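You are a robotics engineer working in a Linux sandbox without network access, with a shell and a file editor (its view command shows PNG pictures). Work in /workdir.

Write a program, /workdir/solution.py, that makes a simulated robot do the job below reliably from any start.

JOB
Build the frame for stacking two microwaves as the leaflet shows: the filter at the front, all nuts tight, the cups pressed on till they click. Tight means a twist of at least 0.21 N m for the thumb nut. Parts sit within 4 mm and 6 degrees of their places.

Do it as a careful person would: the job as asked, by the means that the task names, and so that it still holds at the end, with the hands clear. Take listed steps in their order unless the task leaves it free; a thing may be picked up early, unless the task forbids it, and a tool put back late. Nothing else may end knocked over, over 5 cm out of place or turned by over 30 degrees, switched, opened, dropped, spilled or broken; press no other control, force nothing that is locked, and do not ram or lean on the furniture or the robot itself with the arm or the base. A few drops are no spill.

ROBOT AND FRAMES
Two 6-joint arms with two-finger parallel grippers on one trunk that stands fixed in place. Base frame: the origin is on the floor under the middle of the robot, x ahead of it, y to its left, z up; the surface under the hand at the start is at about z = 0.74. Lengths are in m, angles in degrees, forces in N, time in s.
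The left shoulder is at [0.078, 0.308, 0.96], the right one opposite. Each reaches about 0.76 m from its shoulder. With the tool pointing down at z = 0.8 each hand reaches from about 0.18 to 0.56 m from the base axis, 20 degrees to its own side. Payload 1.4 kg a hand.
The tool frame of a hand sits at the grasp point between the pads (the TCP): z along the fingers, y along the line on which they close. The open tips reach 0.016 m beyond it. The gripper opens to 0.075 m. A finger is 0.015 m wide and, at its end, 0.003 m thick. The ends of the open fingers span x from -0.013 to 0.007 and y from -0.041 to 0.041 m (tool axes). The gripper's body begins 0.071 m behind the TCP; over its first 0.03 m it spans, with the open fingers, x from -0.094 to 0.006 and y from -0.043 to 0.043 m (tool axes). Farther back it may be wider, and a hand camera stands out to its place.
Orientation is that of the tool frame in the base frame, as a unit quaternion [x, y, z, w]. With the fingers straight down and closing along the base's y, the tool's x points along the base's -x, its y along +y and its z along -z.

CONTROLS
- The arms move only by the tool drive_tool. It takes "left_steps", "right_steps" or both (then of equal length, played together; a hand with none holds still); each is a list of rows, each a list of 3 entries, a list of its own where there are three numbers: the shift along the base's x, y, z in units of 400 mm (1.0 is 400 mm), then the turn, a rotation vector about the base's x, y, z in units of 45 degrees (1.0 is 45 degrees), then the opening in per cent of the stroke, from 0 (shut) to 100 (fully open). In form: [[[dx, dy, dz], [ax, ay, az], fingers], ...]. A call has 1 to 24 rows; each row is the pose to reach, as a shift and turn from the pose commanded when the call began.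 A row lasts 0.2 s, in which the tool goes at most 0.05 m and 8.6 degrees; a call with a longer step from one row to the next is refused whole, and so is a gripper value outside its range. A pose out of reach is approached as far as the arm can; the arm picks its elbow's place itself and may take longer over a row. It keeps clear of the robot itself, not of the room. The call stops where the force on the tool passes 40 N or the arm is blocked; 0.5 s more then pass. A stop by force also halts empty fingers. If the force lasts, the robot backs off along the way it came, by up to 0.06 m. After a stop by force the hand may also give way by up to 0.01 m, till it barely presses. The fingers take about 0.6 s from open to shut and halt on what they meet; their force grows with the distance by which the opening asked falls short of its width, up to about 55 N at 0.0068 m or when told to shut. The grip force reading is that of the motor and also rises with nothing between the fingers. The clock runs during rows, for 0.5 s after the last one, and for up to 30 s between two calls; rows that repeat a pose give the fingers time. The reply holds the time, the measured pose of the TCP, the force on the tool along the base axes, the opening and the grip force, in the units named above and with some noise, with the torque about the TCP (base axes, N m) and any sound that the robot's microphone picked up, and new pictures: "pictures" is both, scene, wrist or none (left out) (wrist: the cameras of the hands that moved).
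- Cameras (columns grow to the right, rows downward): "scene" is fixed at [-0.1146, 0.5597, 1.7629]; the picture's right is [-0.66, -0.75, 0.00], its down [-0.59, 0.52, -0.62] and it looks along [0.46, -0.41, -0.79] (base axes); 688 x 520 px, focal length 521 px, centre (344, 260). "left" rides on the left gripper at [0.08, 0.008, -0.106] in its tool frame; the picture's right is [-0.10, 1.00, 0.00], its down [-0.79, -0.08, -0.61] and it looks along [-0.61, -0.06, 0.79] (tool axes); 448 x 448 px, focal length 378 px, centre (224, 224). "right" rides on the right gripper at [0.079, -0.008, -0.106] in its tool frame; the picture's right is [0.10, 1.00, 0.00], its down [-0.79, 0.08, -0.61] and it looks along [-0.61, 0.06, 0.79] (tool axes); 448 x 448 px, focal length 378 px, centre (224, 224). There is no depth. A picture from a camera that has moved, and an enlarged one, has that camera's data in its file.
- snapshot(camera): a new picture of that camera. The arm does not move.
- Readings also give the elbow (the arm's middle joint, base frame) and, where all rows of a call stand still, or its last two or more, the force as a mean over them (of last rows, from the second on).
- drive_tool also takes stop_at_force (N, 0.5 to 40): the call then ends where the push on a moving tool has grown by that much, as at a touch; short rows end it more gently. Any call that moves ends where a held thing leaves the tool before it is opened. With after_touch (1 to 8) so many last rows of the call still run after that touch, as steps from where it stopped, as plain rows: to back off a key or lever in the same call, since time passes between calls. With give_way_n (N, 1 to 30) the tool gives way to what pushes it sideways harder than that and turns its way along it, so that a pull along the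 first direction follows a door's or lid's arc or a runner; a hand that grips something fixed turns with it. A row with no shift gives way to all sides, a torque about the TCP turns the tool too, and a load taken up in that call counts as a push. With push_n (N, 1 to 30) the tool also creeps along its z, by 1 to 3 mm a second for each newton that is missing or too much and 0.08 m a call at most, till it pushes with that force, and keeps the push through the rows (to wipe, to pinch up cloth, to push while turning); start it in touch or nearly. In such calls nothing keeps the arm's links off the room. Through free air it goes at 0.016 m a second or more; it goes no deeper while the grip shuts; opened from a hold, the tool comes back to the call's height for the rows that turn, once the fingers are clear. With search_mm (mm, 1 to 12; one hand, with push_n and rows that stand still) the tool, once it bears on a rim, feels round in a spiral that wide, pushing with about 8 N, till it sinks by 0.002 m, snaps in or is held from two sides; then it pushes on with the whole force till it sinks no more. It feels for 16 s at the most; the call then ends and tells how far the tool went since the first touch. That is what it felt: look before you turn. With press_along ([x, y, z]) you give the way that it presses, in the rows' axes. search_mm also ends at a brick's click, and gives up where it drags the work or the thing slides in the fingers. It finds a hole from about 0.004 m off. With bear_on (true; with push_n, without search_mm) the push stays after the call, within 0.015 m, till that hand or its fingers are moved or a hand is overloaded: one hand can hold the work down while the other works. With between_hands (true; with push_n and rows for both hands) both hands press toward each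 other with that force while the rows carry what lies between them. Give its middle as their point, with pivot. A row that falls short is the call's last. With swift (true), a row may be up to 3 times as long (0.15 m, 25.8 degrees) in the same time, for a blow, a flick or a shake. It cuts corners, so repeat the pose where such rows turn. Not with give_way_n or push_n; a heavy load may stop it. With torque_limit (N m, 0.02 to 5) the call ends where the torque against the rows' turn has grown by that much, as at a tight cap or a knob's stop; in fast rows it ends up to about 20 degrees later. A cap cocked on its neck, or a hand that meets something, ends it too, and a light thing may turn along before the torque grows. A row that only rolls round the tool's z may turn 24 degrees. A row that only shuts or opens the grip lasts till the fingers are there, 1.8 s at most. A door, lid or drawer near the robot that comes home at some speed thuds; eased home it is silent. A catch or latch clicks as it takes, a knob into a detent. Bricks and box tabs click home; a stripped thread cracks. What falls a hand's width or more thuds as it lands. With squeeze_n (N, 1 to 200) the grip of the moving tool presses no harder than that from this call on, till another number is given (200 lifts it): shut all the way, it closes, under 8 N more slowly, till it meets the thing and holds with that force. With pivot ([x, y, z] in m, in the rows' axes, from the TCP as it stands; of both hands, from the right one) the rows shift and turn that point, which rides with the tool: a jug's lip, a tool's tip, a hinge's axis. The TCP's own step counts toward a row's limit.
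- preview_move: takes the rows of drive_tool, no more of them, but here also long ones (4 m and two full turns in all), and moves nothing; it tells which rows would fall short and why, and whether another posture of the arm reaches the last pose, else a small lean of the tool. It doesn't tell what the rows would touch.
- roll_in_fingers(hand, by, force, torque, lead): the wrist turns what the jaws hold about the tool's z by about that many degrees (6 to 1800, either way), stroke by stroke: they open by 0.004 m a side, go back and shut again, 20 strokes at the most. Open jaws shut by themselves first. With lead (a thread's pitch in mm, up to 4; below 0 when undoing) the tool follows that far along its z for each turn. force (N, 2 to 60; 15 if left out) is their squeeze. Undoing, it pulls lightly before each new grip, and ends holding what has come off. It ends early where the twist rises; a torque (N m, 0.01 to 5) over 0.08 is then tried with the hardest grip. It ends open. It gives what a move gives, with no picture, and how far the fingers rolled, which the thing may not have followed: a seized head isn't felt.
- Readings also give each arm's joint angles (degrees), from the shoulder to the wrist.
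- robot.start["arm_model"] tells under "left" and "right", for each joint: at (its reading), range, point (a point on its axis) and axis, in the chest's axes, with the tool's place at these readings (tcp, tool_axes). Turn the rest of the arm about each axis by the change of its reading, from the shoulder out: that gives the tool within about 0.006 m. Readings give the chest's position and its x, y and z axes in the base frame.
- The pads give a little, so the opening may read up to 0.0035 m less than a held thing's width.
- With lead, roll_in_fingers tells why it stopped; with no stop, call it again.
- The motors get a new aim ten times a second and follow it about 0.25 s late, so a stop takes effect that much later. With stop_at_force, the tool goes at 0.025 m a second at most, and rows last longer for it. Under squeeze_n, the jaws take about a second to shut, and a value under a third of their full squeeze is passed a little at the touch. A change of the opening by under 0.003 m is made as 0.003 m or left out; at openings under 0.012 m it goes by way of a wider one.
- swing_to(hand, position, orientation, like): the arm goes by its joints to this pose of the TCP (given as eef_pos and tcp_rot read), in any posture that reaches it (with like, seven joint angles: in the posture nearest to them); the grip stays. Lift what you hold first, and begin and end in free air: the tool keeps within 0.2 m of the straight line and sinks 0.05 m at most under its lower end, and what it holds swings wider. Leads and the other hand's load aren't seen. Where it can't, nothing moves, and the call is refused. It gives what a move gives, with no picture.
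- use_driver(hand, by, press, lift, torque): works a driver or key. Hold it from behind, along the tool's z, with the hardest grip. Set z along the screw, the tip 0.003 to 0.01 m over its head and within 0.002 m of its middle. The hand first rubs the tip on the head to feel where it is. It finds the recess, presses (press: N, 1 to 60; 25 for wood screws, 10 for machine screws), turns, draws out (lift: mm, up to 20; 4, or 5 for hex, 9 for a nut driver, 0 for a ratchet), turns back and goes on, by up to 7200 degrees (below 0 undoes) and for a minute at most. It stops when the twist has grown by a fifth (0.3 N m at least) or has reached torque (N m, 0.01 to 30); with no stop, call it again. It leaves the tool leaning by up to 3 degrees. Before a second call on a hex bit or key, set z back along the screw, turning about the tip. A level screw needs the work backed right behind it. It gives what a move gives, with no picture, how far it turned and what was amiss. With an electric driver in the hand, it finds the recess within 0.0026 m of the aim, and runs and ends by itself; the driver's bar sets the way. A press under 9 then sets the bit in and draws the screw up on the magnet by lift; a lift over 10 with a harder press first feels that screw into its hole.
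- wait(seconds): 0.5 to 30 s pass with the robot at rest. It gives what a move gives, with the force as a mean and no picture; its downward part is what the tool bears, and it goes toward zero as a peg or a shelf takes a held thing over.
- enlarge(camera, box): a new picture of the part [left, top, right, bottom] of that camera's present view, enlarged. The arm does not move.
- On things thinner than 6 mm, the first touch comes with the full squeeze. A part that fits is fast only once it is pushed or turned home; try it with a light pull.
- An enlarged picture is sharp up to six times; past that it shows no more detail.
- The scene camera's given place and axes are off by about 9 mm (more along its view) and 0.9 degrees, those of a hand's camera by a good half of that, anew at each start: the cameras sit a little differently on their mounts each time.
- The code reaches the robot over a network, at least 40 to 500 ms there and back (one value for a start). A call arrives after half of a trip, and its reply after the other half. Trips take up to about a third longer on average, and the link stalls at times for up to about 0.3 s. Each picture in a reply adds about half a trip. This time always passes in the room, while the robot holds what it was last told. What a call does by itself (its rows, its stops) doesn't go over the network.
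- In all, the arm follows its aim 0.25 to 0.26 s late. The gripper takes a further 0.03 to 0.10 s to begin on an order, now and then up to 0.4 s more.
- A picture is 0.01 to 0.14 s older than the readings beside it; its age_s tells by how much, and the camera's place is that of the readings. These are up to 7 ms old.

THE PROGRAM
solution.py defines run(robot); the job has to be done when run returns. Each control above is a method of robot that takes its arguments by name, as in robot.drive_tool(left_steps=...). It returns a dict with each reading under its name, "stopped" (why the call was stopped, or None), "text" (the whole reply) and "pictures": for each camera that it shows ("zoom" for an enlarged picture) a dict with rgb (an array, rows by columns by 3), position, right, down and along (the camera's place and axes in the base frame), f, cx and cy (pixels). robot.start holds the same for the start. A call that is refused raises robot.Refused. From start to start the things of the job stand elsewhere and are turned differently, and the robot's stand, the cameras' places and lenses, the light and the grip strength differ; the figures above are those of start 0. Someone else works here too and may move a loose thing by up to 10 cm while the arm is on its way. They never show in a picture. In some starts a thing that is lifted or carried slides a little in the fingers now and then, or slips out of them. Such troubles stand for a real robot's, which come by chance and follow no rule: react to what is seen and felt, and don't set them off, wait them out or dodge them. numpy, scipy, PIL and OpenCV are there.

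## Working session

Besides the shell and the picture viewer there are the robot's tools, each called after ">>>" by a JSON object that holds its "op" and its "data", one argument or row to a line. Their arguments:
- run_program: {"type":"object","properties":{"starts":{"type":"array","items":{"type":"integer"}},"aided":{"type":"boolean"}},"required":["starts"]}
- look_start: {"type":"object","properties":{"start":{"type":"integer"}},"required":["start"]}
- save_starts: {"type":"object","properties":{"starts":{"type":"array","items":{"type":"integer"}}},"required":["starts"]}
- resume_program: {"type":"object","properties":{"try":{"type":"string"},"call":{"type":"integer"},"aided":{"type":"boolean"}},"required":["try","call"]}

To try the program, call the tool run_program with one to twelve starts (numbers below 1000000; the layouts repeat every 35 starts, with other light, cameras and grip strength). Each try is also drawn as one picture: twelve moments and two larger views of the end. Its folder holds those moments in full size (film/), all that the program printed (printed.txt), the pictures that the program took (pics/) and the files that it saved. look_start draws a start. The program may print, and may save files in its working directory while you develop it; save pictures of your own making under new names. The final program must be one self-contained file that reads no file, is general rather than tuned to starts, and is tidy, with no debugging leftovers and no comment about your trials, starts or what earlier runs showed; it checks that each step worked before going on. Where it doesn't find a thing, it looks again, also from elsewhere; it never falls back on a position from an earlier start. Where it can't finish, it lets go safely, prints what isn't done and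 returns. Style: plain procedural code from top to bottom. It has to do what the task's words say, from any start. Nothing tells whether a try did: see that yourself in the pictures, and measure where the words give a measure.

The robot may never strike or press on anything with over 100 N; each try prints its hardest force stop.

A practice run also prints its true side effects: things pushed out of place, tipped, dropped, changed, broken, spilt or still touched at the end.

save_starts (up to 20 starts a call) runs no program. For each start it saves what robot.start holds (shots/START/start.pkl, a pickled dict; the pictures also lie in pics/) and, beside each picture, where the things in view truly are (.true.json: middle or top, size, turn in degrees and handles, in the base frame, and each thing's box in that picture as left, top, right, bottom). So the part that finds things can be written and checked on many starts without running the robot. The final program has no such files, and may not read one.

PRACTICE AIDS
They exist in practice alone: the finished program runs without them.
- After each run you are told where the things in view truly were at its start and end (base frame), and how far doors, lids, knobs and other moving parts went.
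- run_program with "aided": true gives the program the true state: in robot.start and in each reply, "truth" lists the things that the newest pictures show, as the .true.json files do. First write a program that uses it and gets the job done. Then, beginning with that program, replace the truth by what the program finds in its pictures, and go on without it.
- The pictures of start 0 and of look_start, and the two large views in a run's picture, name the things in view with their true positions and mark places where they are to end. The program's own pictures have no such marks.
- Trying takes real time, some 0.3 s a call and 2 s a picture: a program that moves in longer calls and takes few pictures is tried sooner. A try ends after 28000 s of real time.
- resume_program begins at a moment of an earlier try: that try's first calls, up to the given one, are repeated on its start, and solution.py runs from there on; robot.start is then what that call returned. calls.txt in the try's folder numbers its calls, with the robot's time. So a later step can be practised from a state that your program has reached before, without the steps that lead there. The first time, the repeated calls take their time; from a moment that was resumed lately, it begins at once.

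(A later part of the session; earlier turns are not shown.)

```bash
cd /workdir; cat src/60_survey.py src/70_grasps.py src/80_handling.py
```

```text
# ---------------------------------------------------------------- finding the plate and calibrating

PARK = np.array([-35.0, -15, 95, 75, 90, 0])
# Point of the plate, distance, yaw, tilt and sideways tilt of the left hand's views of it.
PLATE_VIEWS = [((-0.09, 0.03), 0.36, -50, -10, 0), ((-0.1, 0.17), 0.27, -10, -20, 0), ((-0.1, 0.15), 0.3, -100, -15, 0),
               ((0.1, 0.18), 0.3, -50, 0, 0), ((0.12, 0.2), 0.28, 15, 15, 0), ((0.1, 0.2), 0.3, -10, 0, 25),
               ((-0.09, 0.17), 0.27, 45, -10, 0), ((0.0, 0.15), 0.33, -20, 0, -25), ((-0.1, -0.12), 0.33, -75, 20, 0)]


def park(robot, hand):
    if travel(true_joints(hand), PARK) > 0.05:
        go(robot, hand, PARK)


def label_in(view):
    """The plate's pose in the room as its red label gives it, or None."""
    mask = cv2.morphologyEx(np.uint8(colour_mask(view, 'red')), cv2.MORPH_CLOSE, np.ones((9, 9), np.uint8))
    for contour in cv2.findContours(mask, cv2.RETR_EXTERNAL, cv2.CHAIN_APPROX_NONE)[0]:
        points = on_level(view, contour[:, 0] + 0.5, TABLE + 3 * MM)
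        (x, y), (narrow, wide), angle = cv2.minAreaRect(np.float32(points[:, :2]))
        if narrow > wide:
            narrow, wide, angle = wide, narrow, angle + 90
        if 0.03 < narrow < 0.055 and 0.115 < wide < 0.17:
            return shift(x, y, TABLE) @ turn(2, (angle + 90) % 180 - 90) @ shift(0.09)
    return None


def calibrate(robot):
    """Finds the plate, and the errors of both arms and cameras from views of it."""
    put_body('plate', 'plate', None, shift(0.43, 0, TABLE), spread(80, 80, 0.01, 0.001, 0.001, 10))
    prior = (FILTER['cov'].copy(), {name: body['pose'] for name, body in BODY.items()},
             {hand: arm['terms'].copy() for hand, arm in ARM.items()})
    sightings = []

    def note(hand, fit):
        sightings.append((hand, {key: ARM[hand][key] for key in POSTURE}, fit))
        adjust(prior, sightings)

    for hand, s in SIDE.items():
        park(robot, OTHER[hand])
        for x, y in ((0.34, 0), (0.3, 0.12), (0.3, -0.12), (0.42, 0.1), (0.42, -0.1)):
            target = moved(where('plate'), (-0.09, 0, 0)) if sightings else (x, y, TABLE)
            view = look(robot, hand, target, 0.36, -50 * s, -10)
            pose = view and label_in(view)
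            if pose is not None:
                label = adjoint(shift(-0.09))
                note(hand, dict(pose=inverse(where(view['camera'])) @ pose, pull=np.zeros(6),
                                information=np.linalg.inv(label @ spread(4, 4, 15, 30, 30, 2.5) @ label.T)))
                break
        if not sightings:
            raise Setback('the plate is not to be seen')
        seen = 0
        for number, ((x, y), distance, yaw, tilt, side) in enumerate(PLATE_VIEWS * 2):
            if number:
                view = look(robot, hand, moved(where('plate'), (x, s * y, 0.01)), distance, s * yaw, tilt, s * side)
            fit = view and match(view, 'plate')
            dbg_sight(view, 'plate', fit, fit and fit['support'] > 0.78)  #dbg
            if fit and fit['support'] > 0.78:
                note(hand, fit)
                seen += 1
            if seen >= 7 and number >= len(PLATE_VIEWS) - 1:
                break
        if seen < 4:
            raise Setback('the %s hand cannot make out the plate' % hand)


# ---------------------------------------------------------------- looking over the table

# Point beside the plate, yaw and tilt of the left hand's views of its side of the table.
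TABLE_VIEWS = [((-0.2, 0.38), 25, -20), ((-0.2, 0.62), 40, -20), ((0.02, 0.62), 30, -20), ((0.0, 0.4), 80, 0),
               ((0.22, 0.52), 15, -10), ((0.22, 0.28), 0, -10), ((0.22, 0.1), -15, 0), ((-0.22, 0.1), -100, -10)]
# Where to begin the search for a long part: its place beside the plate, and the reach of the search.
LONG_PARTS = {'rail': (shift(0, 0.32), (0.22, 0.08, 25)), 'short vent': (shift(0, 0.075), (0.08, 0.02, 6)),
              'long vent': (shift(0.23) @ turn(2, 90), (0.2, 0.08, 25)),
              'filter': (shift(-0.22) @ turn(2, 90), (0.2, 0.08, 25))}


def views_of_table(robot, hand, scatter=0.0):
    """Pictures of one side of the table, one after the other, from places that scatter by so much."""
    s = SIDE[hand]
    park(robot, OTHER[hand])
    for (x, y), yaw, tilt in TABLE_VIEWS:
        dx, dy, more_yaw = RANDOM.normal(0, (1, 1, 400)) * scatter
        view = look(robot, hand, moved(where('plate'), (x + dx, s * y + dy, 0)), 0.42, s * yaw + more_yaw, tilt)
        if view:
            review(view)
            yield view


def enter_long(evidence, kind, near, reach, rests):
    """Enters the long part of this kind that the evidence shows near a place; gives its name or None."""
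    near = shift(near[0, 3], near[1, 3], TABLE) @ turn(2, math.atan2(near[1, 0], near[0, 0]) / DEG)
    score, pose = max((long_guess(evidence, kind, rest, near, reach) for rest in rests), key=lambda guess: guess[0])
    dbg_log('long', kind, score, None if pose is None else pose[:3, 3])  #dbg
    if score < 0.08:
        return None
    name = new_name(kind)
    put_body(name, kind, None, pose, spread(6, 3, 3, 2, 0.7, 1))
    return name


def survey(robot):
    """Finds the parts that lie round the plate."""
    evidence = [evidence_in(view) for hand in ('right', 'left') for view in views_of_table(robot, hand)]
    for s in (1, -1):
        place, reach = LONG_PARTS['rail']
        rail = enter_long(evidence, 'rail', where('plate') @ shift(y=s * place[1, 3]), reach, RESTS['rail'][:1])
        if rail:
            place, reach = LONG_PARTS['short vent']
            enter_long(evidence, 'short vent', where(rail) @ shift(y=s * place[1, 3]), reach, PANEL_RESTS[:1])
    for kind in ('long vent', 'filter'):
        place, reach = LONG_PARTS[kind]
        enter_long(evidence, kind, where('plate') @ place, reach, PANEL_RESTS[:1])


# ---------------------------------------------------------------- choosing grasps

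def grip(kind, point, yaws, bites, squeeze, turns, flips=(0,)):
    """All grasps round a point of a part, as (cost, width, tool pose), with the squeeze and the part's symmetries."""
    form, grasps = SHAPE[kind], []
    for yaw, tilt in block(yaws, np.arange(-180, 180, 7.5), (0,))[:, :2]:
        aim = shift(*np.array(point) * MM) @ pointing(yaw, tilt)
        planes = placed(form['solids'][0], inverse(aim))
        entry = min(offset / normal for normal, offset in planes[:, 2:] if normal < -1e-6)
        width = np.ptp(moved(inverse(aim), form['corners'])[:, 1])
        askew = 0 if turns is ROUND else abs((yaw + 45) % 90 - 45) / 5
        grasps += [(askew + 0.1 * rank ** 2, width, aim @ shift(z=bite * MM - entry - FINGERTIP))
                   for rank, bite in enumerate(bites)]
    return dict(point=np.array(point) * MM, grasps=grasps, squeeze=squeeze,
                twins=[turn(2, yaw) @ turn(0, flip) for yaw in turns for flip in flips])


FINGERTIP = 0.016
ROUND, SQUARE, OBLONG = range(0, 360, 15), range(0, 360, 90), (0, 180)
GRIP = {
    'pillar': grip('pillar', (0, 0, 0), ROUND, (30, 22, 15, 10), 30, SQUARE, OBLONG),
    'nut': grip('nut', (0, 0, 2), ROUND, (12, 9, 7), 20, ROUND),
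    'cup': grip('cup', (0, 0, 0), ROUND, (16, 13, 10), 25, ROUND),
    'stop': grip('stop', (0, 0, 13), ROUND, (20, 15, 11, 8), 25, OBLONG),
    'rail': grip('rail', (13, 0, 0), OBLONG, (17, 12, 9), 55, (0,)),
    **{kind: grip(kind, (0, 0, 14), OBLONG, (22, 17), 55, OBLONG) for kind in ('short vent', 'long vent', 'filter')},
}
PANELS = ('short vent', 'long vent', 'filter')
FINGER_ROOM = 0.007
# How high a part is lifted over its place before it goes down.
RISE = {'pillar': 0.095, 'rail': 0.045, 'nut': 0.04, 'cup': 0.035, 'stop': 0.035, **dict.fromkeys(PANELS, 0.065)}


def leanings(kind, pose, most):
    """A pose with the cost nil, and for a panel the poses that it can be leant into, with their costs."""
    hinge = shift(*GRIP[kind]['point'])
    leans = range(-most, most + 1, 3) if kind in PANELS else (0,)
    return [(abs(lean) / 4, pose @ hinge @ turn(0, lean) @ inverse(hinge)) for lean in leans]


def effort(hand, tool, rise, slack=0.0):
    """How awkward it is for an arm to hold this pose and to rise from it."""
    steepness = math.acos(min(1.0, max(-1.0, -tool[2, 2]))) / DEG
    room = joint_room(hand, solve(hand, tool)) + 3 * slack if steepness < 75 else 0
    if room > 3.5:
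        room = min(room, joint_room(hand, solve(hand, shift(z=rise) @ tool)) + 3 * slack)
    return (steepness / 40) ** 2 + (6 / room) ** 2 if room > 3.5 else math.inf


def best_pose(hand, choices, grasp, opening, scene, rise, limit=math.inf, slack=0.0):
    """Of some (cost, pose) of a part, the cheapest that the hand can hold it in; (limit, None) if none is under the limit."""
    best, balls = (limit, None), tool_balls(opening) - (0, 0, 0, 2 * MM * slack)
    rated = [(cost + effort(hand, pose @ grasp, rise, slack), pose) for cost, pose in choices if cost < limit]
    for cost, pose in sorted(rated, key=lambda entry: entry[0]):
        if cost >= best[0] - 0.05:
            break
        room = clearance(hand, solve(hand, pose @ grasp), scene, balls)
        if room > MM:
            room = min(room, clearance(hand, solve(hand, shift(z=rise) @ pose @ grasp), scene, balls))
        if room > MM and cost + (2.5 * MM / room) ** 2 < best[0]:
            best = cost + (2.5 * MM / room) ** 2, pose
    return best


def goal_choices(name, place):
    """The poses in which a part may go to its place on the plate; a long one is best not swung round."""
    kind = BODY[name]['kind']
    twins = [where('plate') @ place @ twin for twin in GRIP[kind]['twins']]
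    return [(cost + angle_between(twin, where(name)) / (20 if kind in PANELS else 900), pose)
            for twin in twins for cost, pose in leanings(kind, twin, 15)]


def relay_choices(name, place):
    """Poses in which a small part may be put down on the plate to be taken anew, the more like its place the better."""
    kind = BODY[name]['kind']
    side = np.sign(place[1, 3])
    choices = []
    for number, rest in enumerate(RESTS[kind][:3] if kind == 'stop' else RESTS[kind][:1]):
        for yaw in range(0, 360, 30):
            for twin in GRIP[kind]['twins'][:2]:
                turned = turn(2, yaw) @ rest @ twin
                if number:
                    cost = 6 + turned[0, 2] - 0.5 * side * turned[1, 2]
                else:
                    cost = min(angle_between(turned, other) for other in GRIP[kind]['twins']) / 45
                choices += [(cost + more, where('plate') @ shift(x, side * y, 3 * MM) @ turned)
                            for more, x, y in ((0, 0.03, 0.08), (0.5, 0.0, -0.08), (0.3, -0.02, 0.13))]
    return choices


def choose_grasp(name, hands, ends, coming=()):
    """The hand, its pose and the part's pose and width in it, for the best grasp that also serves one of the ends."""
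    kind, pose = BODY[name]['kind'], where(name)
    lowest = moved(pose, SHAPE[kind]['corners'])[:, 2].min()
    starts, best = leanings(kind, pose, 48), (math.inf, None)
    for hand in hands:
        scene = bundle(fixtures(hand, [name], float(np.clip(lowest - TABLE, 0, 0.008))) + list(coming))
        grasps = [(cost + angle_between(pose @ grasp, where(hand)) / 300, width, grasp)
                  for cost, width, grasp in GRIP[kind]['grasps'] if (pose @ grasp)[2, 2] < -0.2]
        least = [cost + min(more + effort(hand, start @ grasp, 0.06) for more, start in starts) for cost, _, grasp in grasps]
        for index in np.argsort(least):
            cost, width, grasp = grasps[index]
            if least[index] >= best[0]:
                break
            first, start = best_pose(hand, starts, grasp, width + 2 * FINGER_ROOM, scene, 0.06, best[0] - cost)
            if start is not None:
                last, end = best_pose(hand, ends, grasp, width + 0.008, scene, RISE[kind], best[0] - cost - first)
                if end is not None:
                    best = cost + first + last, (hand, start @ grasp, inverse(grasp), width)
    dbg_log('grasp', name, len(ends), '%.1f' % best[0], best[1] and (best[1][0], 'steep %.0f' % (math.acos(-best[1][1][2, 2]) / DEG), round(best[1][3] / MM), (best[1][2][:3, 3] / MM).round(), solve(best[1][0], best[1][1]).round()))  #dbg
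    return best[1]


# ---------------------------------------------------------------- picking up and putting down

def register(view):
    """Ties a picture to the plate and to what is built on it."""
    sight(view, 'plate', support=0.7)
    for name in things():
        if BODY[name]['parent'] == 'plate':
            sight(view, name, support=0.65)


def nearest(kind, point, reach=math.inf):
    """The loose part of a kind that is nearest to a point, those on the same side first; or None."""
    distances = {name: np.linalg.norm((where(name)[:3, 3] - point) * (1, 2, 0)) for name in loose(kind)}
    return min((name for name in distances if distances[name] < reach), key=distances.get, default=None)


def inspect(view, name):
    """Fits a loose part anew from a close view; gives the name that it then has."""
    kind, point = BODY[name]['kind'], where(name)[:3, 3]
    if kind not in COLOUR:
        sight(view, name)
        return name
    forget(name)
    register(view)
    review(view)
    name = nearest(kind, point, 0.06)
    if not name:
        raise Setback('a %s is not where it was' % kind)
    return name


def open_up(robot, hand):
    if ARM[hand]['grip'] < 100 and not ARM[hand]['held']:
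        set_grip(robot, hand, 0.075, 0)


def move(robot, hand, tool):
    """Goes to a tool pose through free air, with the other hand out of the way if need be."""
    q = solve(hand, tool)
    if q is None or not go(robot, hand, q):
        park(robot, OTHER[hand])
        if q is None or not go(robot, hand, q):
            raise Setback('the %s hand finds no way' % hand)


def withdraw(robot, hand, height):
    """Lifts the tool straight up as far as it can, up to a height."""
    for share in (1, 0.7, 0.4, 0.2):
        goal = shift(z=height * share) @ where(hand)
        if joint_room(hand, solve(hand, goal)) > -1:
            return glide(robot, hand, goal, 0.012)


def pick(robot, name, place, hands, relay=False):
    """Takes up a part with a grasp that serves its place, or else a relay; gives the hand that holds it."""
    kind = BODY[name]['kind']
    for attempt in range(5):
        choice = not relay and choose_grasp(name, hands, goal_choices(name, place))
        choice = choice or kind in COLOUR and choose_grasp(name, SIDE, relay_choices(name, place))
        if not choice:
            raise Setback('a %s is out of reach' % kind)
        hand, tool, inside, width = choice
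        above = shift(z=0.06) @ tool
        if attempt and np.abs(miss(hand, above, (0, 0, 0))).max() < 0.02 and angle_between(where(hand), above) < 12:
            break
        park(robot, OTHER[hand])
        open_up(robot, hand)
        move(robot, hand, above)
        name = inspect(snapshot(robot, hand), name)
    ARM[hand]['grip'] = min(100, (width + 2 * FINGER_ROOM) / 0.075 * 100)
    glide(robot, hand, shift(z=0.045) @ tool, 0.01)
    glide(robot, hand, tool, 0.008)
    hover(robot, hand, tool, [(0, 0, FINGERTIP)], 1.8 * MM, 2)
    set_grip(robot, hand, 0, 2, squeeze_n=GRIP[kind]['squeeze'])
    dbg_log('closed', name, '%.1f of %.1f' % (ARM[hand]['opening'] / MM, width / MM), ARM[hand]['squeeze'], fmt(untwist(inverse(tool) @ where(hand))))  #dbg
    if ARM[hand]['opening'] < max(0.6 * width - 2 * MM, 1.2 * MM):
        set_grip(robot, hand, width + 2 * FINGER_ROOM, 1)
        withdraw(robot, hand, 0.06)
        forget(name)
        raise Setback('the fingers missed a %s' % kind)
    unsure = spread(3, 3, 3, 6, 6, 8) if kind in COLOUR else spread(2.5, 0.5, 2.5, 1, 2, 0.5)
    put_body(name, kind, hand, inside, unsure)
    ARM[hand]['held'] = name
    withdraw(robot, hand, max(0.06, RISE[kind]))
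    dbg_log('lifted', (ARM[hand]['read'] - ARM[hand]['command'])[:3, 3] / MM, miss(hand, shift(z=max(0.06, RISE[kind])) @ tool, (0, 0, 0)) / MM, ARM[hand]['force'])  #dbg
    measure_held(robot, hand, hand if kind in COLOUR else None)
    return hand


def measure_held(robot, hand, observer):
    """Makes sure that the hand still has its part, and measures it in the observer's picture."""
    name = ARM[hand]['held']
    kind = BODY[name]['kind']
    if ARM[hand]['opening'] < 1.2 * MM:
        ARM[hand]['held'] = None
        forget(name)
        raise Setback('a %s slipped out of the fingers' % kind)
    if observer:
        view = snapshot(robot, observer)
        register(view)
        for mm, degrees in ((0.2, 0.3), (2, 4), (5, 12)):
            loosen(name, spread(*[mm] * 3, *[degrees * (1 if kind in COLOUR else 0.3)] * 3))
            if sight(view, name, support=0.6) is not False:
                return
        raise Setback('the %s in the hand cannot be made out' % kind)


def release(robot, hand, parent):
    """Lets go of a part that is borne by something else, and draws back; gives its name."""
    arm = ARM[hand]
    name = arm['held']
    attach(name, parent)
    arm['held'] = None
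    relax(robot, hand)
    set_grip(robot, hand, arm['opening'] + 0.012, 1)
    loosen(name, spread(1.5, 1.5, 3, 2, 2, 3) if BODY[name]['kind'] in COLOUR else spread(1.5, 1, 5, 2, 0.7, 0.3))
    withdraw(robot, hand, 0.06)
    return name


def reachable_end(hand, choices):
    """Of some (cost, pose) for the held part, the best one, in the plate's frame; or None."""
    name = ARM[hand]['held']
    scene = bundle(fixtures(hand, floor=0.0))
    end = best_pose(hand, choices, inverse(BODY[name]['pose']), ARM[hand]['opening'] + 0.006, scene,
                    RISE[BODY[name]['kind']], slack=1.0)[1]
    return None if end is None else inverse(where('plate')) @ end


def tool_for(hand, end, height):
    """The tool pose that holds the part at a height over an end given in the plate's frame."""
    return shift(z=height) @ where('plate') @ end @ inverse(BODY[ARM[hand]['held']]['pose'])


def set_down(robot, hand, place):
    """Puts the held small part on a free spot of the plate."""
    name = ARM[hand]['held']
    kind = BODY[name]['kind']
    end = reachable_end(hand, relay_choices(name, place))
    if end is None:
        raise Setback('there is no room to put down a %s' % kind)
    move(robot, hand, tool_for(hand, end, RISE[kind]))
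    measure_held(robot, hand, hand)
    glide(robot, hand, tool_for(hand, end, 0.003), 0.008)
    hover(robot, hand, tool_for(hand, end, 0.003), [(0, 0, 0)], 3 * MM, 2)
    nudge(robot, hand, [(0, 0, -depth * MM) for depth in (2, 4, 6, 8)])
    release(robot, hand, None)


# ---------------------------------------------------------------- fitting a part to its place

# For each kind: the points that must meet their counterparts, how deep they go in, and how near they must be.
FIT = {
    'pillar': ([(0, 0, -25)], 8, 0.6), 'rail': ([(-130, 0, -5), (130, 0, -5)], 30, 0.9),
    'short vent': ([(-115, 0, -24), (115, 0, -24)], 50, 1.0), 'long vent': ([(-215, 0, -24), (215, 0, -24)], 50, 1.2),
    'filter': ([(-215, 0, -24), (215, 0, -24)], 50, 1.2),
    'cup': ([(0, 0, -9)], 7, 0.5), 'stop': ([(0, 0, -24.5)], 9, 0.6), 'nut': ([(0, 0, -7)], 20, 0.5),
}


def key_points(name, place):
    """A part's key points in its own frame, whichever way round it goes to its place."""
    own = inverse(where('plate')) @ where(name)
    twin = min(GRIP[BODY[name]['kind']]['twins'], key=lambda twin: angle_between(place @ twin, own))
    points = np.array(FIT[BODY[name]['kind']][0]) * MM
    return moved(inverse(twin), points), moved(place, points), angle_between(place @ twin, own)


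def offsets(name, place):
    """How far a part's key points are from their places, in the plate's axes."""
    points, targets, _ = key_points(name, place)
    return moved(inverse(where('plate')) @ where(name), points) - targets


def wiggle(robot, hand, radius):
    """Feels round in a spiral and comes back to its middle."""
    turns = np.linspace(0.1, 1, 23)
    nudge(robot, hand, [(radius * t * math.cos(18 * t), radius * t * math.sin(18 * t), 0) for t in turns] + [(0, 0, 0)], 0)


def lower_in(robot, hand, place, end, observer):
    """Brings the held part over its place and lets it in by a few millimetres; True if that worked."""
    name = ARM[hand]['held']
    _, depth, near = FIT[BODY[name]['kind']]
    for attempt in range(5):
        glide(robot, hand, tool_for(hand, end, (depth + 14) * MM), 0.01, 0)
        glide(robot, hand, tool_for(hand, end, (depth + 3) * MM), 0.004)
        measure_held(robot, hand, observer)
        points = moved(BODY[name]['pose'], key_points(name, place)[0])
        hover(robot, hand, tool_for(hand, end, (depth + 3) * MM), points, near * MM)
        drop = offsets(name, place)[:, 2].max() - (depth - 12) * MM
        nudge(robot, hand, [(0, 0, -step) for step in np.linspace(0, drop, 8)[1:]])
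        for radius in (4 * MM, 7 * MM, None):
            dbg_log('entered', (offsets(name, place) / MM).round(1).tolist(), ARM[hand]['force'])  #dbg
            if offsets(name, place)[:, 2].max() < (depth - 4.5) * MM:
                return True
            if radius:
                wiggle(robot, hand, radius)
    return False


def is_seated(name, place):
    return np.abs(offsets(name, place)).max() < 3 * MM and key_points(name, place)[2] < 5.5


def fit_small(robot, hand, place, end):
    name = ARM[hand]['held']
    kind = BODY[name]['kind']
    move(robot, hand, tool_for(hand, end, RISE[kind]))
    measure_held(robot, hand, hand)
    if not lower_in(robot, hand, place, end, hand):
        withdraw(robot, hand, RISE[kind])
        raise Setback('a %s does not go in' % kind)
    release(robot, hand, 'plate')
    view = snapshot(robot, hand)
    found = sight(view, name)
    register(view)
    dbg_log('SEATED?', name, found, (offsets(name, place) / MM).round(1).tolist(), key_points(name, place)[2])  #dbg
    if not (found and is_seated(name, place)):
        attach(name, None)
        raise Setback('a %s does not sit in its place' % kind)
    return name


def install(robot, kind, place):
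    """Fetches a part of a kind and fits it to a place on the plate; gives its name."""
    hands = [hand for hand in SIDE if SIDE[hand] * place[1, 3] >= 0]
    for _ in range(8):
        try:
            hand = next((hand for hand in SIDE if ARM[hand]['held']), None)
            if not hand:
                hand = pick(robot, find(robot, kind, place), place, hands)
            end = reachable_end(hand, goal_choices(ARM[hand]['held'], place))
            if end is None:
                set_down(robot, hand, place)
                continue
            return fit_small(robot, hand, place, end)
        except Setback as setback:
            dbg_log('SETBACK', setback)  #dbg
    raise Setback('a %s could not be fitted' % kind)


def find(robot, kind, place):
    point = (where('plate') @ place)[:3, 3]
    for scatter in (0.03, 0.06):
        if not nearest(kind, point, 0.9):
            for hand in sorted(SIDE, key=lambda hand: -SIDE[hand] * place[1, 3]):
                if any(nearest(kind, point, 0.9) for _ in views_of_table(robot, hand, scatter)):
                    break
    name = nearest(kind, point)
    if not name:
        raise Setback('no %s is to be found' % kind)
    return name
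```

```bash
cd /workdir; for f in dev/harness.py dev/build.py dev/e11.py dev/e12.py dev/show.py dev/calls.py dev/tab.py dev/lib.py dev/t18.py; do echo "#### $f"; cat $f; done
```

```text
#### dev/harness.py
# ---- development harness
import os, pickle, time, json, copy, traceback
np.set_printoptions(precision=4, suppress=True, linewidth=220)
DBG = dict(n=0, t=0.0, view=None, views=0, calls=[], t0=time.time(), truth={})
def log(*a):
    with open('log.txt', 'a') as f: print('[%d %.0fs]' % (DBG['n'], DBG['t']), *a, file=f)
def fmt(six): return '(%s | %s)' % (' '.join('%.2f' % v for v in six[:3] / MM), ' '.join('%.2f' % v for v in six[3:] / DEG))
def state():
    n = max(b['columns'].stop for b in BODY.values())
    return copy.deepcopy(dict(BODY=BODY, ARM=ARM, cov=FILTER['cov'][:n, :n][np.triu_indices(n)], used=n, free=FILTER['free'], JOB=globals().get('JOB')))
def restore(s):
    s = copy.deepcopy(s); n = s['used']
    for t, k in ((BODY, 'BODY'), (ARM, 'ARM')): t.clear(); t.update(s[k])
    C = np.zeros((SIZE, SIZE)); C[np.triu_indices(n)] = s['cov']; C = C + C.T - np.diag(np.diag(C))
    FILTER.clear(); FILTER.update(cov=C, free=s['free'])
    if s.get('JOB') is not None and 'JOB' in globals(): JOB.clear(); JOB.update(s['JOB'])
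def dbg_call(control, arguments, reply):
    DBG['n'] += 1; DBG['t'] = reply.get('t', DBG['t'])
    tr = reply.get('truth')
    if tr: DBG['truth'] = tr
    if 'left_eef_pos' in reply:
        rec = dict(n=DBG['n'], t=DBG['t'], control=control, args=arguments, text=reply['text'] if reply['stopped'] or control != 'wait' else '',
                   arms={h: dict(q=a['q'], read=a['read'], command=a['command'], force=a['force'], torque=reply[h + '_wrist_torque'], opening=a['opening'], squeeze=a['squeeze'], held=a['held']) for h, a in ARM.items()})
        with open('calls.pkl', 'ab') as f: pickle.dump(rec, f)
    odd = [l for l in reply['text'].split('\n') if not re_reading(l)]
    if reply.get('stopped') or (odd and control not in ('snapshot', 'enlarge', 'preview_move')): log('  REPLY', control, reply.get('stopped'), odd)
def re_reading(l): return not l.strip() or l.split(':')[0].strip() in ('t', 'chest position', 'chest axes', 'truth') or l.startswith(('left_', 'right_')) or 'joints allow a turn' in l
def dbg_view(view):
    if 'id' not in view:
        view['id'] = '%04d' % DBG['n']; os.makedirs('v', exist_ok=True)
        pickle.dump(dict(state=state(), camera=view['camera'], f=view['f'], centre=view['centre'], png=cv2.imencode('.png', view['rgb'])[1]), open('v/%s.pkl' % view['id'], 'wb'))
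def dbg_sight(view, name, fit, found):
    dbg_view(view)
    if not fit: return
    d = untwist(inverse(inverse(where(view['camera'])) @ where(name)) @ fit['pose'])
    log('  see', view['id'], view['camera'][:5], name, 'OK ' if found else 'BAD', 'sup %.2f n %d sur %.1f' % (fit['support'], fit['count'], fit['surprise']), fmt(d), fit.get('note', ''))
    with open('v/%s.fit' % view['id'], 'ab') as f: pickle.dump(dict(name=name, kind=BODY[name]['kind'], found=found, **fit), f)
def checkpoint(robot, tag):
    call(robot, 'wait', seconds=0.5); os.makedirs('ck', exist_ok=True)
    pickle.dump(dict(state=state(), n=DBG['n'], t=DBG['t']), open('ck/%04d_%s.pkl' % (DBG['n'], tag.replace(' ', '_')), 'wb')); log('CHECKPOINT', tag, 'real %.0f' % (time.time() - DBG['t0']))
def resumed(robot):
    if robot.start.get('t', 0) < 0.2: return False
    import glob
    for f in sorted(glob.glob('/workdir/runs/*/ck/*.pkl'), reverse=True):
        if int(os.path.basename(f)[:4]) != int(open('/workdir/dev/resume.txt').read().split()[1]) or open('/workdir/dev/resume.txt').read().split()[0] not in f: continue
        c = pickle.load(open(f, 'rb')); restore(c['state']); DBG['n'] = c['n']; DBG['t'] = c['t']; take_readings(robot.start)
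        log('RESUMED', f, c['t'], robot.start['t']); return True
    raise RuntimeError('no checkpoint')
def truths(name, src=None):
    tr = DBG['truth'] if src is None else src
    tr = tr['things'] if isinstance(tr, dict) else tr
    return [t for t in tr if t['name'] == name]
def dbg_log(*a): log(*a)
def dbg_hover(hand, goal, off): log('   hover', (off / MM).round(1).tolist(), '%.2f' % angle_between(where(hand), goal))
def dbg_parts():
    log('PARTS', [len(loose(k)) for k in COLOUR], '; '.join('%s %s T%.0f' % (n, (where(n)[:3, 3] / MM).round().astype(int).tolist(), math.degrees(math.acos(min(1, where(n)[2, 2])))) for n in sorted(things())))
#### dev/build.py
import sys, glob, re
parts = sorted(glob.glob('/workdir/src/*.py'))
src = ''.join(open(p).read() for p in parts)
if sys.argv[1] == 'final':
    src = re.sub(r',\n\s+dbg=\(.*\)\)  #dbg\n', ')\n', src)
    src = ''.join(l for l in src.splitlines(True) if not l.rstrip().endswith('#dbg')).rstrip() + '\n'
else:
    src += open('/workdir/dev/harness.py').read()
    for extra in sys.argv[1:]:
        if extra != 'dev': src += '\n' + open('/workdir/dev/' + extra + '.py').read()
open('/workdir/solution.py', 'w').write(src); compile(src, 'solution.py', 'exec'); print(len(src.splitlines()), 'lines')
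#### dev/e11.py
def run(robot):
    start_filter(robot.start)
    calibrate(robot); checkpoint(robot, 'calibrated')
    survey(robot); dbg_parts(); checkpoint(robot, 'surveyed')
#### dev/e12.py
def run(robot):
    resumed(robot)
    for y in (0.23, -0.23):
        for x in (0.13, -0.13):
            install(robot, 'pillar', shift(x, y, 0.028))
    checkpoint(robot, 'pillars')
#### dev/show.py
import sys
exec(open('/workdir/dev/lib.py').read())
run, cols, sc = sys.argv[1], int(sys.argv[2]), float(sys.argv[3]); imgs = []
for a in sys.argv[4:]:
    ids = [i for i in view_ids(run) if int(a.split('-')[0]) <= i <= int(a.split('-')[-1])]
    for i in ids:
        v = load_view(run, i); imgs.append(overlay(v, many('%s/v/%04d.fit' % (rundir(run), i)), sc))
sheet(imgs, cols)
#### dev/calls.py
import sys
exec(open('/workdir/dev/lib.py').read())
run, hand, a, b = sys.argv[1], sys.argv[2], int(sys.argv[3]), int(sys.argv[4])
for c in many(rundir(run) + '/calls.pkl'):
    if a <= c['n'] <= b and c['control'] not in ('snapshot', 'enlarge'):
        A = c['arms'][hand]; d = untwist(inverse(A['command']) @ A['read'])
        print(c['n'], '%.0f' % c['t'], c['control'][:5], (A['read'][:3, 3] / MM).round(1), 'lag', ((A['read'][:3, 3] - A['command'][:3, 3]) / MM).round(1), (d[3:] / DEG).round(1), 'F', A['force'], 'T', A['torque'], 'o %.1f' % (A['opening'] / MM), A['squeeze'])
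#### dev/tab.py
import json, pickle, numpy as np
def truth(s):
    out={}
    for c in ('scene','left','right'):
        for t in json.load(open(f'/workdir/shots/{s}/pics/000_{c}.true.json'))['things']:
            out[(t['name'],tuple(t['centre']))]=t
    return list(out.values())
if __name__=='__main__':
  from collections import defaultdict
  D=defaultdict(list)
  for s in range(20):
    for t in truth(s): D[t['name']].append((s,t))
  for n,l in D.items():
    print(n, l[0][1]['size'], set(tuple(t['size']) for s,t in l), set(k for s,t in l for k in t))
    by=defaultdict(list)
    for s,t in l: by[s].append(t)
    for s in by: print('  ',s,' | '.join('%.3f %.3f z%.3f %4d%s'%(t['centre'][0],t['centre'][1],t['foot_top_z'][0],t['yaw'],' T%d'%t['tilt'] if t['tilt'] else '') for t in by[s]))
#### dev/lib.py
import glob as _g
exec(''.join(open(p).read() for p in sorted(_g.glob('/workdir/src/*.py'))) + open('/workdir/dev/harness.py').read())
def log(*a): print(*a)
def many(path):
    out = []
    if os.path.exists(path):
        with open(path, 'rb') as f:
            while True:
                try: out.append(pickle.load(f))
                except EOFError: break
    return out
def rundir(r): return (_g.glob('/workdir/runs/%s' % r) or sorted(_g.glob('/workdir/runs/%s*' % r)))[0]
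def load_view(run, vid):
    d = pickle.load(open('%s/v/%04d.pkl' % (rundir(run), int(vid)), 'rb')); restore(d['state'])
    v = make_view(dict(rgb=cv2.imdecode(d['png'], 1), f=d['f'], cx=d['centre'][0], cy=d['centre'][1]), d['camera']); v['id'] = '%04d' % int(vid)
    return v
def view_ids(run): return sorted(int(os.path.basename(p)[:4]) for p in _g.glob(rundir(run) + '/v/*.pkl'))
def dots(img, U, col, sc, r=0.6):
    for u in U: cv2.circle(img, tuple(np.round((u * sc - 0.5) * 16).astype(int).tolist()), int(16 * r), col, -1, cv2.LINE_AA, 4)
def overlay(view, fits, sc=1.0):
    img = cv2.resize(np.ascontiguousarray(view['rgb']), None, fx=sc, fy=sc, interpolation=cv2.INTER_CUBIC if sc > 1 else cv2.INTER_AREA)
    for f in fits:
        U = project(view, moved(f['pose'], f['dbg'][2])); g = f['dbg'][1]
        dots(img, U[g], (0, 255, 0) if f.get('found', True) else (255, 255, 0), sc); dots(img, U[~g], (255, 0, 255), sc)
    cv2.putText(img, view.get('id', ''), (2, 12), 0, 0.45, (255, 255, 0), 1)
    return img
def sheet(imgs, cols, out='/workdir/m.png'):
    h = max(i.shape[0] for i in imgs); w = max(i.shape[1] for i in imgs); cols = min(cols, len(imgs))
    W = np.zeros((h * ((len(imgs) + cols - 1) // cols), w * cols, 3), np.uint8)
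    for k, i in enumerate(imgs): W[h * (k // cols):h * (k // cols) + i.shape[0], w * (k % cols):w * (k % cols) + i.shape[1]] = i
    cv2.imwrite(out, W[..., ::-1])
def dbg_sight(view, name, fit, found):
    if fit:
        view.setdefault('fits', []).append(dict(fit, found=found, name=name))
        if VERBOSE[0]: print('  see', view.get('id'), name, found, 'sup %.2f n %d sur %.1f' % (fit['support'], fit['count'], fit['surprise']), fmt(untwist(inverse(inverse(where(view['camera'])) @ where(name)) @ fit['pose'])), fit.get('note', ''))
def dbg_view(view): pass
def plot(series, w=440, h=300, title=''):
    img = np.full((h, w, 3), 255, np.uint8); X = np.concatenate([s[0] for s in series]); Y = np.concatenate([s[1] for s in series])
    x0, x1, y0, y1 = X.min(), X.max() + 1e-9, Y.min(), Y.max() + 1e-9
    f = lambda x, y: (int(45 + (x - x0) / (x1 - x0) * (w - 55)), int(h - 20 - (y - y0) / (y1 - y0) * (h - 40)))
    for y in np.linspace(y0, y1, 5): cv2.line(img, f(x0, y), f(x1, y), (225, 225, 225)); cv2.putText(img, '%.2f' % y, (0, f(x0, y)[1] + 4), 0, 0.38, (0, 0, 0))
    for x in np.linspace(x0, x1, 5): cv2.line(img, f(x, y0), f(x, y1), (225, 225, 225)); cv2.putText(img, '%.2f' % x, (f(x, y0)[0] - 22, h - 4), 0, 0.38, (0, 0, 0))
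    for s, c in zip(series, [(220, 0, 0), (0, 0, 220), (0, 150, 0), (200, 120, 0), (150, 0, 150), (0, 150, 150)] * 9):
        P = [f(x, y) for x, y in zip(s[0], s[1])]
        for p in P: cv2.circle(img, p, 2, c, -1)
        if len(s) > 2:
            for a, b in zip(P[:-1], P[1:]): cv2.line(img, a, b, c, 1, cv2.LINE_AA)
    cv2.putText(img, title, (50, 12), 0, 0.45, (0, 0, 0)); return img

VERBOSE = [True]
def replay_view(run, i):
    """Loads a view but keeps the present filter, taking over only the arms' postures."""
    keep = state(); v = load_view(run, i); post = {h: {k: ARM[h][k] for k in POSTURE + ('opening', 'read')} for h in ARM}; restore(keep)
    for h, arm in ARM.items():
        k = np.exp(-np.linalg.norm(post[h]['q'] - arm['q']) / 40); w = slice(arm['columns'].stop - 6, arm['columns'].stop)
        FILTER['cov'][w] *= k; FILTER['cov'][:, w] *= k; FILTER['cov'][w, w] += np.diag(WANDER ** 2 * (1 - k ** 2)); arm['terms'][-6:] *= k; arm.update(post[h])
    return v
sys_path = __import__('sys').path; sys_path.insert(0, '/workdir/dev')
from tab import truth as start_truth
TRUE_NAME = {'pillar': 'corner pillar', 'nut': 'thumb nut', 'cup': 'foot cup', 'stop': 'rear stop', 'rail': 'top rail', 'short vent': 'short vent panel', 'long vent': 'long vent panel', 'filter': 'air filter', 'plate': 'stacking plate'}
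#### dev/t18.py
import sys
exec(open('/workdir/dev/lib.py').read())
def dbg_log(*a): OUT.append(a[3] + (' %s w%d'%(a[4][1][6:],a[4][2]) if a[4] else ''))
c=pickle.load(open(_g.glob('/workdir/runs/022_start0/ck/*surveyed*')[0],'rb'))
K={v:k for k,v in TRUE_NAME.items()}
for s in map(int,sys.argv[1:]):
    restore(c['state']); T=start_truth(s); t0=time.time()
    for n in things(): forget(n)
    for h in SIDE: BODY[h+' base']['pose']=np.eye(4); ARM[h]['terms']=ARM_TERMS.copy()
    for t in T:
        k=K[t['name']]; yaw=t['yaw']
        if k=='plate': put_body('plate',k,None,shift(*t['centre'][:2],TABLE)@turn(2,(yaw+45)%90-45),spread(*[1]*6)); continue
        P=shift(*t['centre'])
        if k in('rail','short vent'): P=P@turn(2,(yaw+45)%90-45)@(shift(-0.0137,0,-0.0035) if k=='rail' else np.eye(4))
        elif k in PANELS: P=P@turn(2,(yaw+45)%90+45)
        elif k=='stop' and t['tilt']>45: P=P@turn(2,yaw)@(turn(1,90) if t['foot_top_z'][1]-t['foot_top_z'][0]<0.025 else turn(0,90))
        else: P=P@turn(2,yaw)
        put_body(new_name(k),k,None,P,spread(*[1]*6))
    steps=[('pillar',shift(x,y*.23,.028)) for y in(1,-1) for x in(.13,-.13)]+[('long vent',shift(.13,0,.027)@turn(2,90))]+[('short vent',shift(0,y*.23,.027)) for y in(1,-1)]+[('filter',shift(-.13,0,.027)@turn(2,90))]
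    steps+=[('rail',shift(0,y*.23,.058)) for y in(1,-1)]+[('nut',shift(x,y*.23,.07)) for y in(1,-1) for x in(.13,-.13)]+[('cup',shift(x,y*.23,.072)) for y in(1,-1) for x in(.18,-.18)]+[('stop',shift(.21675,y*.23,.0785)) for y in(1,-1)]
    line_=[]
    coming=[placed(pl_,where('plate')@pl) for k,pl in steps[:-2] for pl_ in SHAPE[k]['solids']]
    for k,pl in steps[-2:]:
        L=[n for n in loose(k) if where(n)[1,3]*pl[1,3]>0]; OUT=[]; H=[h for h in SIDE if SIDE[h]*pl[1,3]>=0]
        if L: choose_grasp(L[0],H,goal_choices(L[0],pl),coming) or choose_grasp(L[0],SIDE,relay_choices(L[0],pl)); line_.append('S:'+'/'.join(OUT))
    for k,pl in steps[:4]:
        G=where('plate')@pl; L=[n for n in loose(k) if k in ('long vent','filter') or where(n)[1,3]*pl[1,3]>0]; OUT=[]
        if L:
            n=min(L,key=lambda n:np.linalg.norm((where(n)-G)[:3,3]*(1,2,0))); choose_grasp(n,[h for h in SIDE if SIDE[h]*pl[1,3]>=0],goal_choices(n,pl)) or choose_grasp(n,SIDE,relay_choices(n,pl)); line_.append(k[0]+':'+'/'.join(OUT))
        else: n=new_name(k)
        put_body(n,k,'plate',pl,spread(*[1]*6))
    print(s,'%.0fs'%(time.time()-t0),'  '.join(line_),flush=True)
```

View /workdir/start0/pics/000_scene.png

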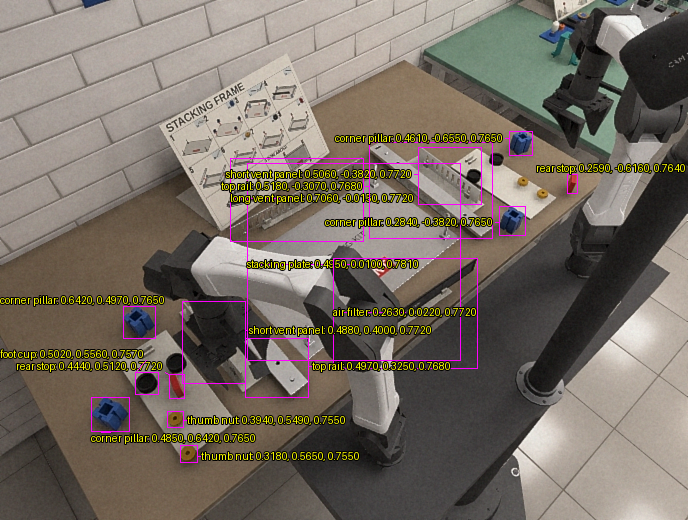

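```bash
cd /workdir; ls runs/023_start0 runs/023_start0/film; grep -v see runs/023_start0/log.txt | head -80; python3 dev/tab.py | grep -A21 -E "^(long vent|air filter|stacking)" | cut -c1-100
```

```text
runs/023_start0:
calls.pkl
calls.txt
ck
film
film.png
log.txt
pics
printed.txt
solution.py
v

runs/023_start0/film:
00_0s.png
01_22s.png
02_46s.png
03_70s.png
04_89s.png
05_108s.png
06_128s.png
07_154s.png
08_184s.png
09_234s.png
10_279s.png
11_325s.png
[109 149s] RESUMED /workdir/runs/022_start0/ck/0109_surveyed.pkl 149.3 149.3
[109 149s] grasp pillar 3 8 1.8 ('left', 'steep 30', 40, array([ 0., -0., 15.]), array([-20.,  71.,  44.,  36.,  86.,  -7.]))
[112 155s] grasp pillar 3 8 1.4 ('left', 'steep 30', 40, array([ 0., -0., 15.]), array([-20.,  72.,  43.,  37.,  87.,  -6.]))
[114 159s]    hover [[-0.6, -2.8, -0.1]] 0.25
[115 162s]    hover [[1.6, -2.3, 1.3]] 0.22
[117 167s] closed pillar 3 39.8 of 40.0 27.1 (2.49 -2.69 2.16 | 0.35 0.33 0.10)
[118 169s] lifted [-1.7395  0.3045  0.4915] [ -0.6215  -4.0698 -31.7495] [-8.  -3.6 -0.3]
[127 178s]    hover [[-0.8, -0.1, -1.0]] 0.15
[128 181s]    hover [[-1.0, -0.0, -0.7]] 0.26
[129 184s]    hover [[-0.5, -0.4, 0.2]] 0.16
[130 187s]    hover [[-2.3, 0.3, 0.7]] 0.72
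[131 190s]    hover [[0.9, -0.3, -0.0]] 0.29
[132 193s]    hover [[0.7, -0.4, -0.4]] 0.25
[134 198s] entered [[0.8, 0.5, 1.6]] [0.4 0.2 4.3]
[139 203s] SEATED? pillar 3 True [[0.8, 0.3, 0.4]] 0.1094821130627105
[139 203s] grasp pillar 4 8 0.8 ('left', 'steep 15', 40, array([-0.,  0., 12.]), array([-40.,  71.,  42.,  54.,  87., -13.]))
[143 209s] grasp pillar 4 8 0.7 ('left', 'steep 15', 40, array([-0.,  0., 12.]), array([-40.,  71.,  41.,  54.,  87., -13.]))
[145 213s]    hover [[0.2, -1.5, -1.0]] 0.32
[146 215s] closed pillar 4 39.8 of 40.0 27.4 (0.65 -1.17 0.83 | -0.00 0.29 0.30)
[147 217s] lifted [-2.8972  0.376   0.4142] [  0.0876  -4.161  -30.0601] [-6.2 -5.1 -1.8]
[156 228s]    hover [[-1.3, 1.1, -1.9]] 0.54
[157 231s]    hover [[-0.1, 0.7, -0.4]] 0.51
[158 234s]    hover [[-0.5, 0.5, -0.3]] 0.32
[159 236s]    hover [[0.4, 0.2, -0.6]] 0.40
[160 238s] entered [[-0.4, 0.8, 1.6]] [ 0.3 -1.   7.2]
[165 244s] SEATED? pillar 4 True [[-0.3, 0.3, 1.2]] 0.12647389948956417
[165 244s] grasp pillar 1 8 1.7 ('right', 'steep 34', 40, array([ 0., -0., 15.]), array([ -7.,   5., 158.,   3., 120.,  76.]))
[169 251s] grasp pillar 1 8 1.4 ('right', 'steep 30', 40, array([ 0., -0., 15.]), array([ -8.,   7., 151.,  15., 119.,  75.]))
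[171 256s]    hover [[-2.1, 0.6, -1.8]] 0.43
[172 259s]    hover [[-1.0, 0.1, -1.1]] 0.51
[173 261s] closed pillar 1 39.8 of 40.0 27.4 (1.61 -1.47 1.48 | 0.11 0.42 0.32)
[174 263s] lifted [-3.5298  1.1247 -3.7382] [-1.9545  0.5745 -0.7843] [ 0.5 -0.6 -2.2]
[183 274s]    hover [[-2.0, 1.3, 0.3]] 0.16
[184 277s]    hover [[-0.5, 0.2, 0.1]] 0.06
[185 279s] entered [[0.2, -0.4, 0.8]] [-2.2  0.   2.8]
[190 284s] SEATED? pillar 1 True [[0.5, -0.6, 2.3]] 0.25520151372498934
[190 284s] grasp pillar 2 8 0.6 ('right', 'steep 15', 40, array([-0.,  0., 12.]), array([-42.,  66.,  49.,  52.,  84., -27.]))
[194 291s] grasp pillar 2 8 0.5 ('right', 'steep 15', 40, array([-0.,  0., 12.]), array([-42.,  66.,  50.,  52.,  84., -27.]))
[196 295s]    hover [[-0.9, -0.8, 1.0]] 0.39
[197 297s] closed pillar 2 39.8 of 40.0 26.2 (3.46 0.32 2.80 | -0.07 0.51 -0.08)
[198 300s] lifted [-3.287   0.2722 -1.4404] [-3.9933  2.9903 -6.002 ] [-6.4  5.5 -2.5]
[207 310s]    hover [[-1.7, -0.5, -0.3]] 0.58
[208 313s]    hover [[-0.3, -0.6, -1.4]] 0.53
[209 316s]    hover [[-0.2, -0.4, -1.1]] 0.50
[210 318s] entered [[0.6, 0.0, -0.1]] [-0.8  0.4  3.5]
[215 324s] SEATED? pillar 2 True [[0.2, -0.3, 0.3]] 0.5501160910231639
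[216 325s] CHECKPOINT pillars real 333
stacking plate [0.52, 0.32, 0.083] {(0.52, 0.32, 0.083)} {'yaw', 'size', 'box', 'name', 'centre', 'f
   0 0.495 0.010 z0.740  -89
   1 0.438 0.003 z0.740  -86
   2 0.449 -0.008 z0.740  -90
   3 0.450 0.118 z0.740  -91
   4 0.425 -0.010 z0.740  -89
   5 0.450 0.091 z0.740  -89
   6 0.412 0.018 z0.740  -90
   7 0.394 0.052 z0.740  -87
   8 0.477 0.050 z0.740  -89
   9 0.450 0.002 z0.740  -93
   10 0.450 0.002 z0.740  -88
   11 0.435 -0.005 z0.740  -91
   12 0.490 0.092 z0.740  -88
   13 0.441 0.005 z0.740  -88
   14 0.430 0.112 z0.740  -92
   15 0.429 -0.091 z0.740  -92
   16 0.374 -0.004 z0.740  -91
   17 0.434 0.096 z0.740  -92
   18 0.399 -0.037 z0.740  -89
   19 0.449 -0.041 z0.740  -88
air filter [0.43, 0.003, 0.048] {(0.43, 0.003, 0.048)} {'yaw', 'size', 'box', 'name', 'centre', 'foo
   0 0.263 0.022 z0.748  -94
   1 0.215 0.063 z0.748  -95
   2 0.212 -0.106 z0.748  -91
   3 0.217 0.097 z0.748  -94
   4 0.223 -0.045 z0.748  -92
   5 0.223 0.111 z0.748  -95
   6 0.182 0.015 z0.748  -88
   7 0.185 0.109 z0.748  -89
   8 0.272 -0.027 z0.748  -87
   9 0.228 -0.063 z0.748  -82
   10 0.212 -0.039 z0.748  -89
   11 0.230 0.014 z0.748  -92
   12 0.267 0.011 z0.748  -92
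   13 0.230 0.049 z0.748  -85
   14 0.205 0.096 z0.748  -89
   15 0.208 -0.093 z0.748  -92
   16 0.175 -0.062 z0.748  -93
   17 0.206 0.058 z0.748  -91
   19 0.216 -0.039 z0.748  -92
short vent panel [0.23, 0.003, 0.048] {(0.23, 0.003, 0.048)} {'yaw', 'size', 'box', 'name', 'centre'
   0 0.488 0.400 z0.748    0 | 0.506 -0.382 z0.748   -2
--
long vent panel [0.43, 0.003, 0.048] {(0.43, 0.003, 0.048)} {'yaw', 'size', 'box', 'name', 'centre',
   0 0.706 -0.015 z0.748  -93
   1 0.662 -0.039 z0.748  -92
   2 0.666 0.004 z0.748  -80
   3 0.670 0.140 z0.748  -89
   4 0.670 -0.067 z0.748  -85
   5 0.680 0.054 z0.748  -83
   6 0.625 0.003 z0.748  -92
   7 0.639 0.078 z0.748  -93
   8 0.713 0.064 z0.748  -89
   9 0.668 -0.047 z0.748  -84
   10 0.674 -0.001 z0.748  -89
   11 0.636 -0.024 z0.748  -90
   12 0.717 0.067 z0.748  -92
   13 0.655 0.022 z0.748  -89
   14 0.638 0.145 z0.748  -94
   15 0.668 -0.094 z0.748  -97
   16 0.613 -0.015 z0.748  -84
   17 0.665 0.080 z0.748  -89
   18 0.624 -0.007 z0.748  -92
   19 0.678 -0.009 z0.748  -90
thumb nut [0.029, 0.029, 0.015] {(0.029, 0.029, 0.015)} {'yaw', 'size', 'name', 'centre', 'foot_top_
```

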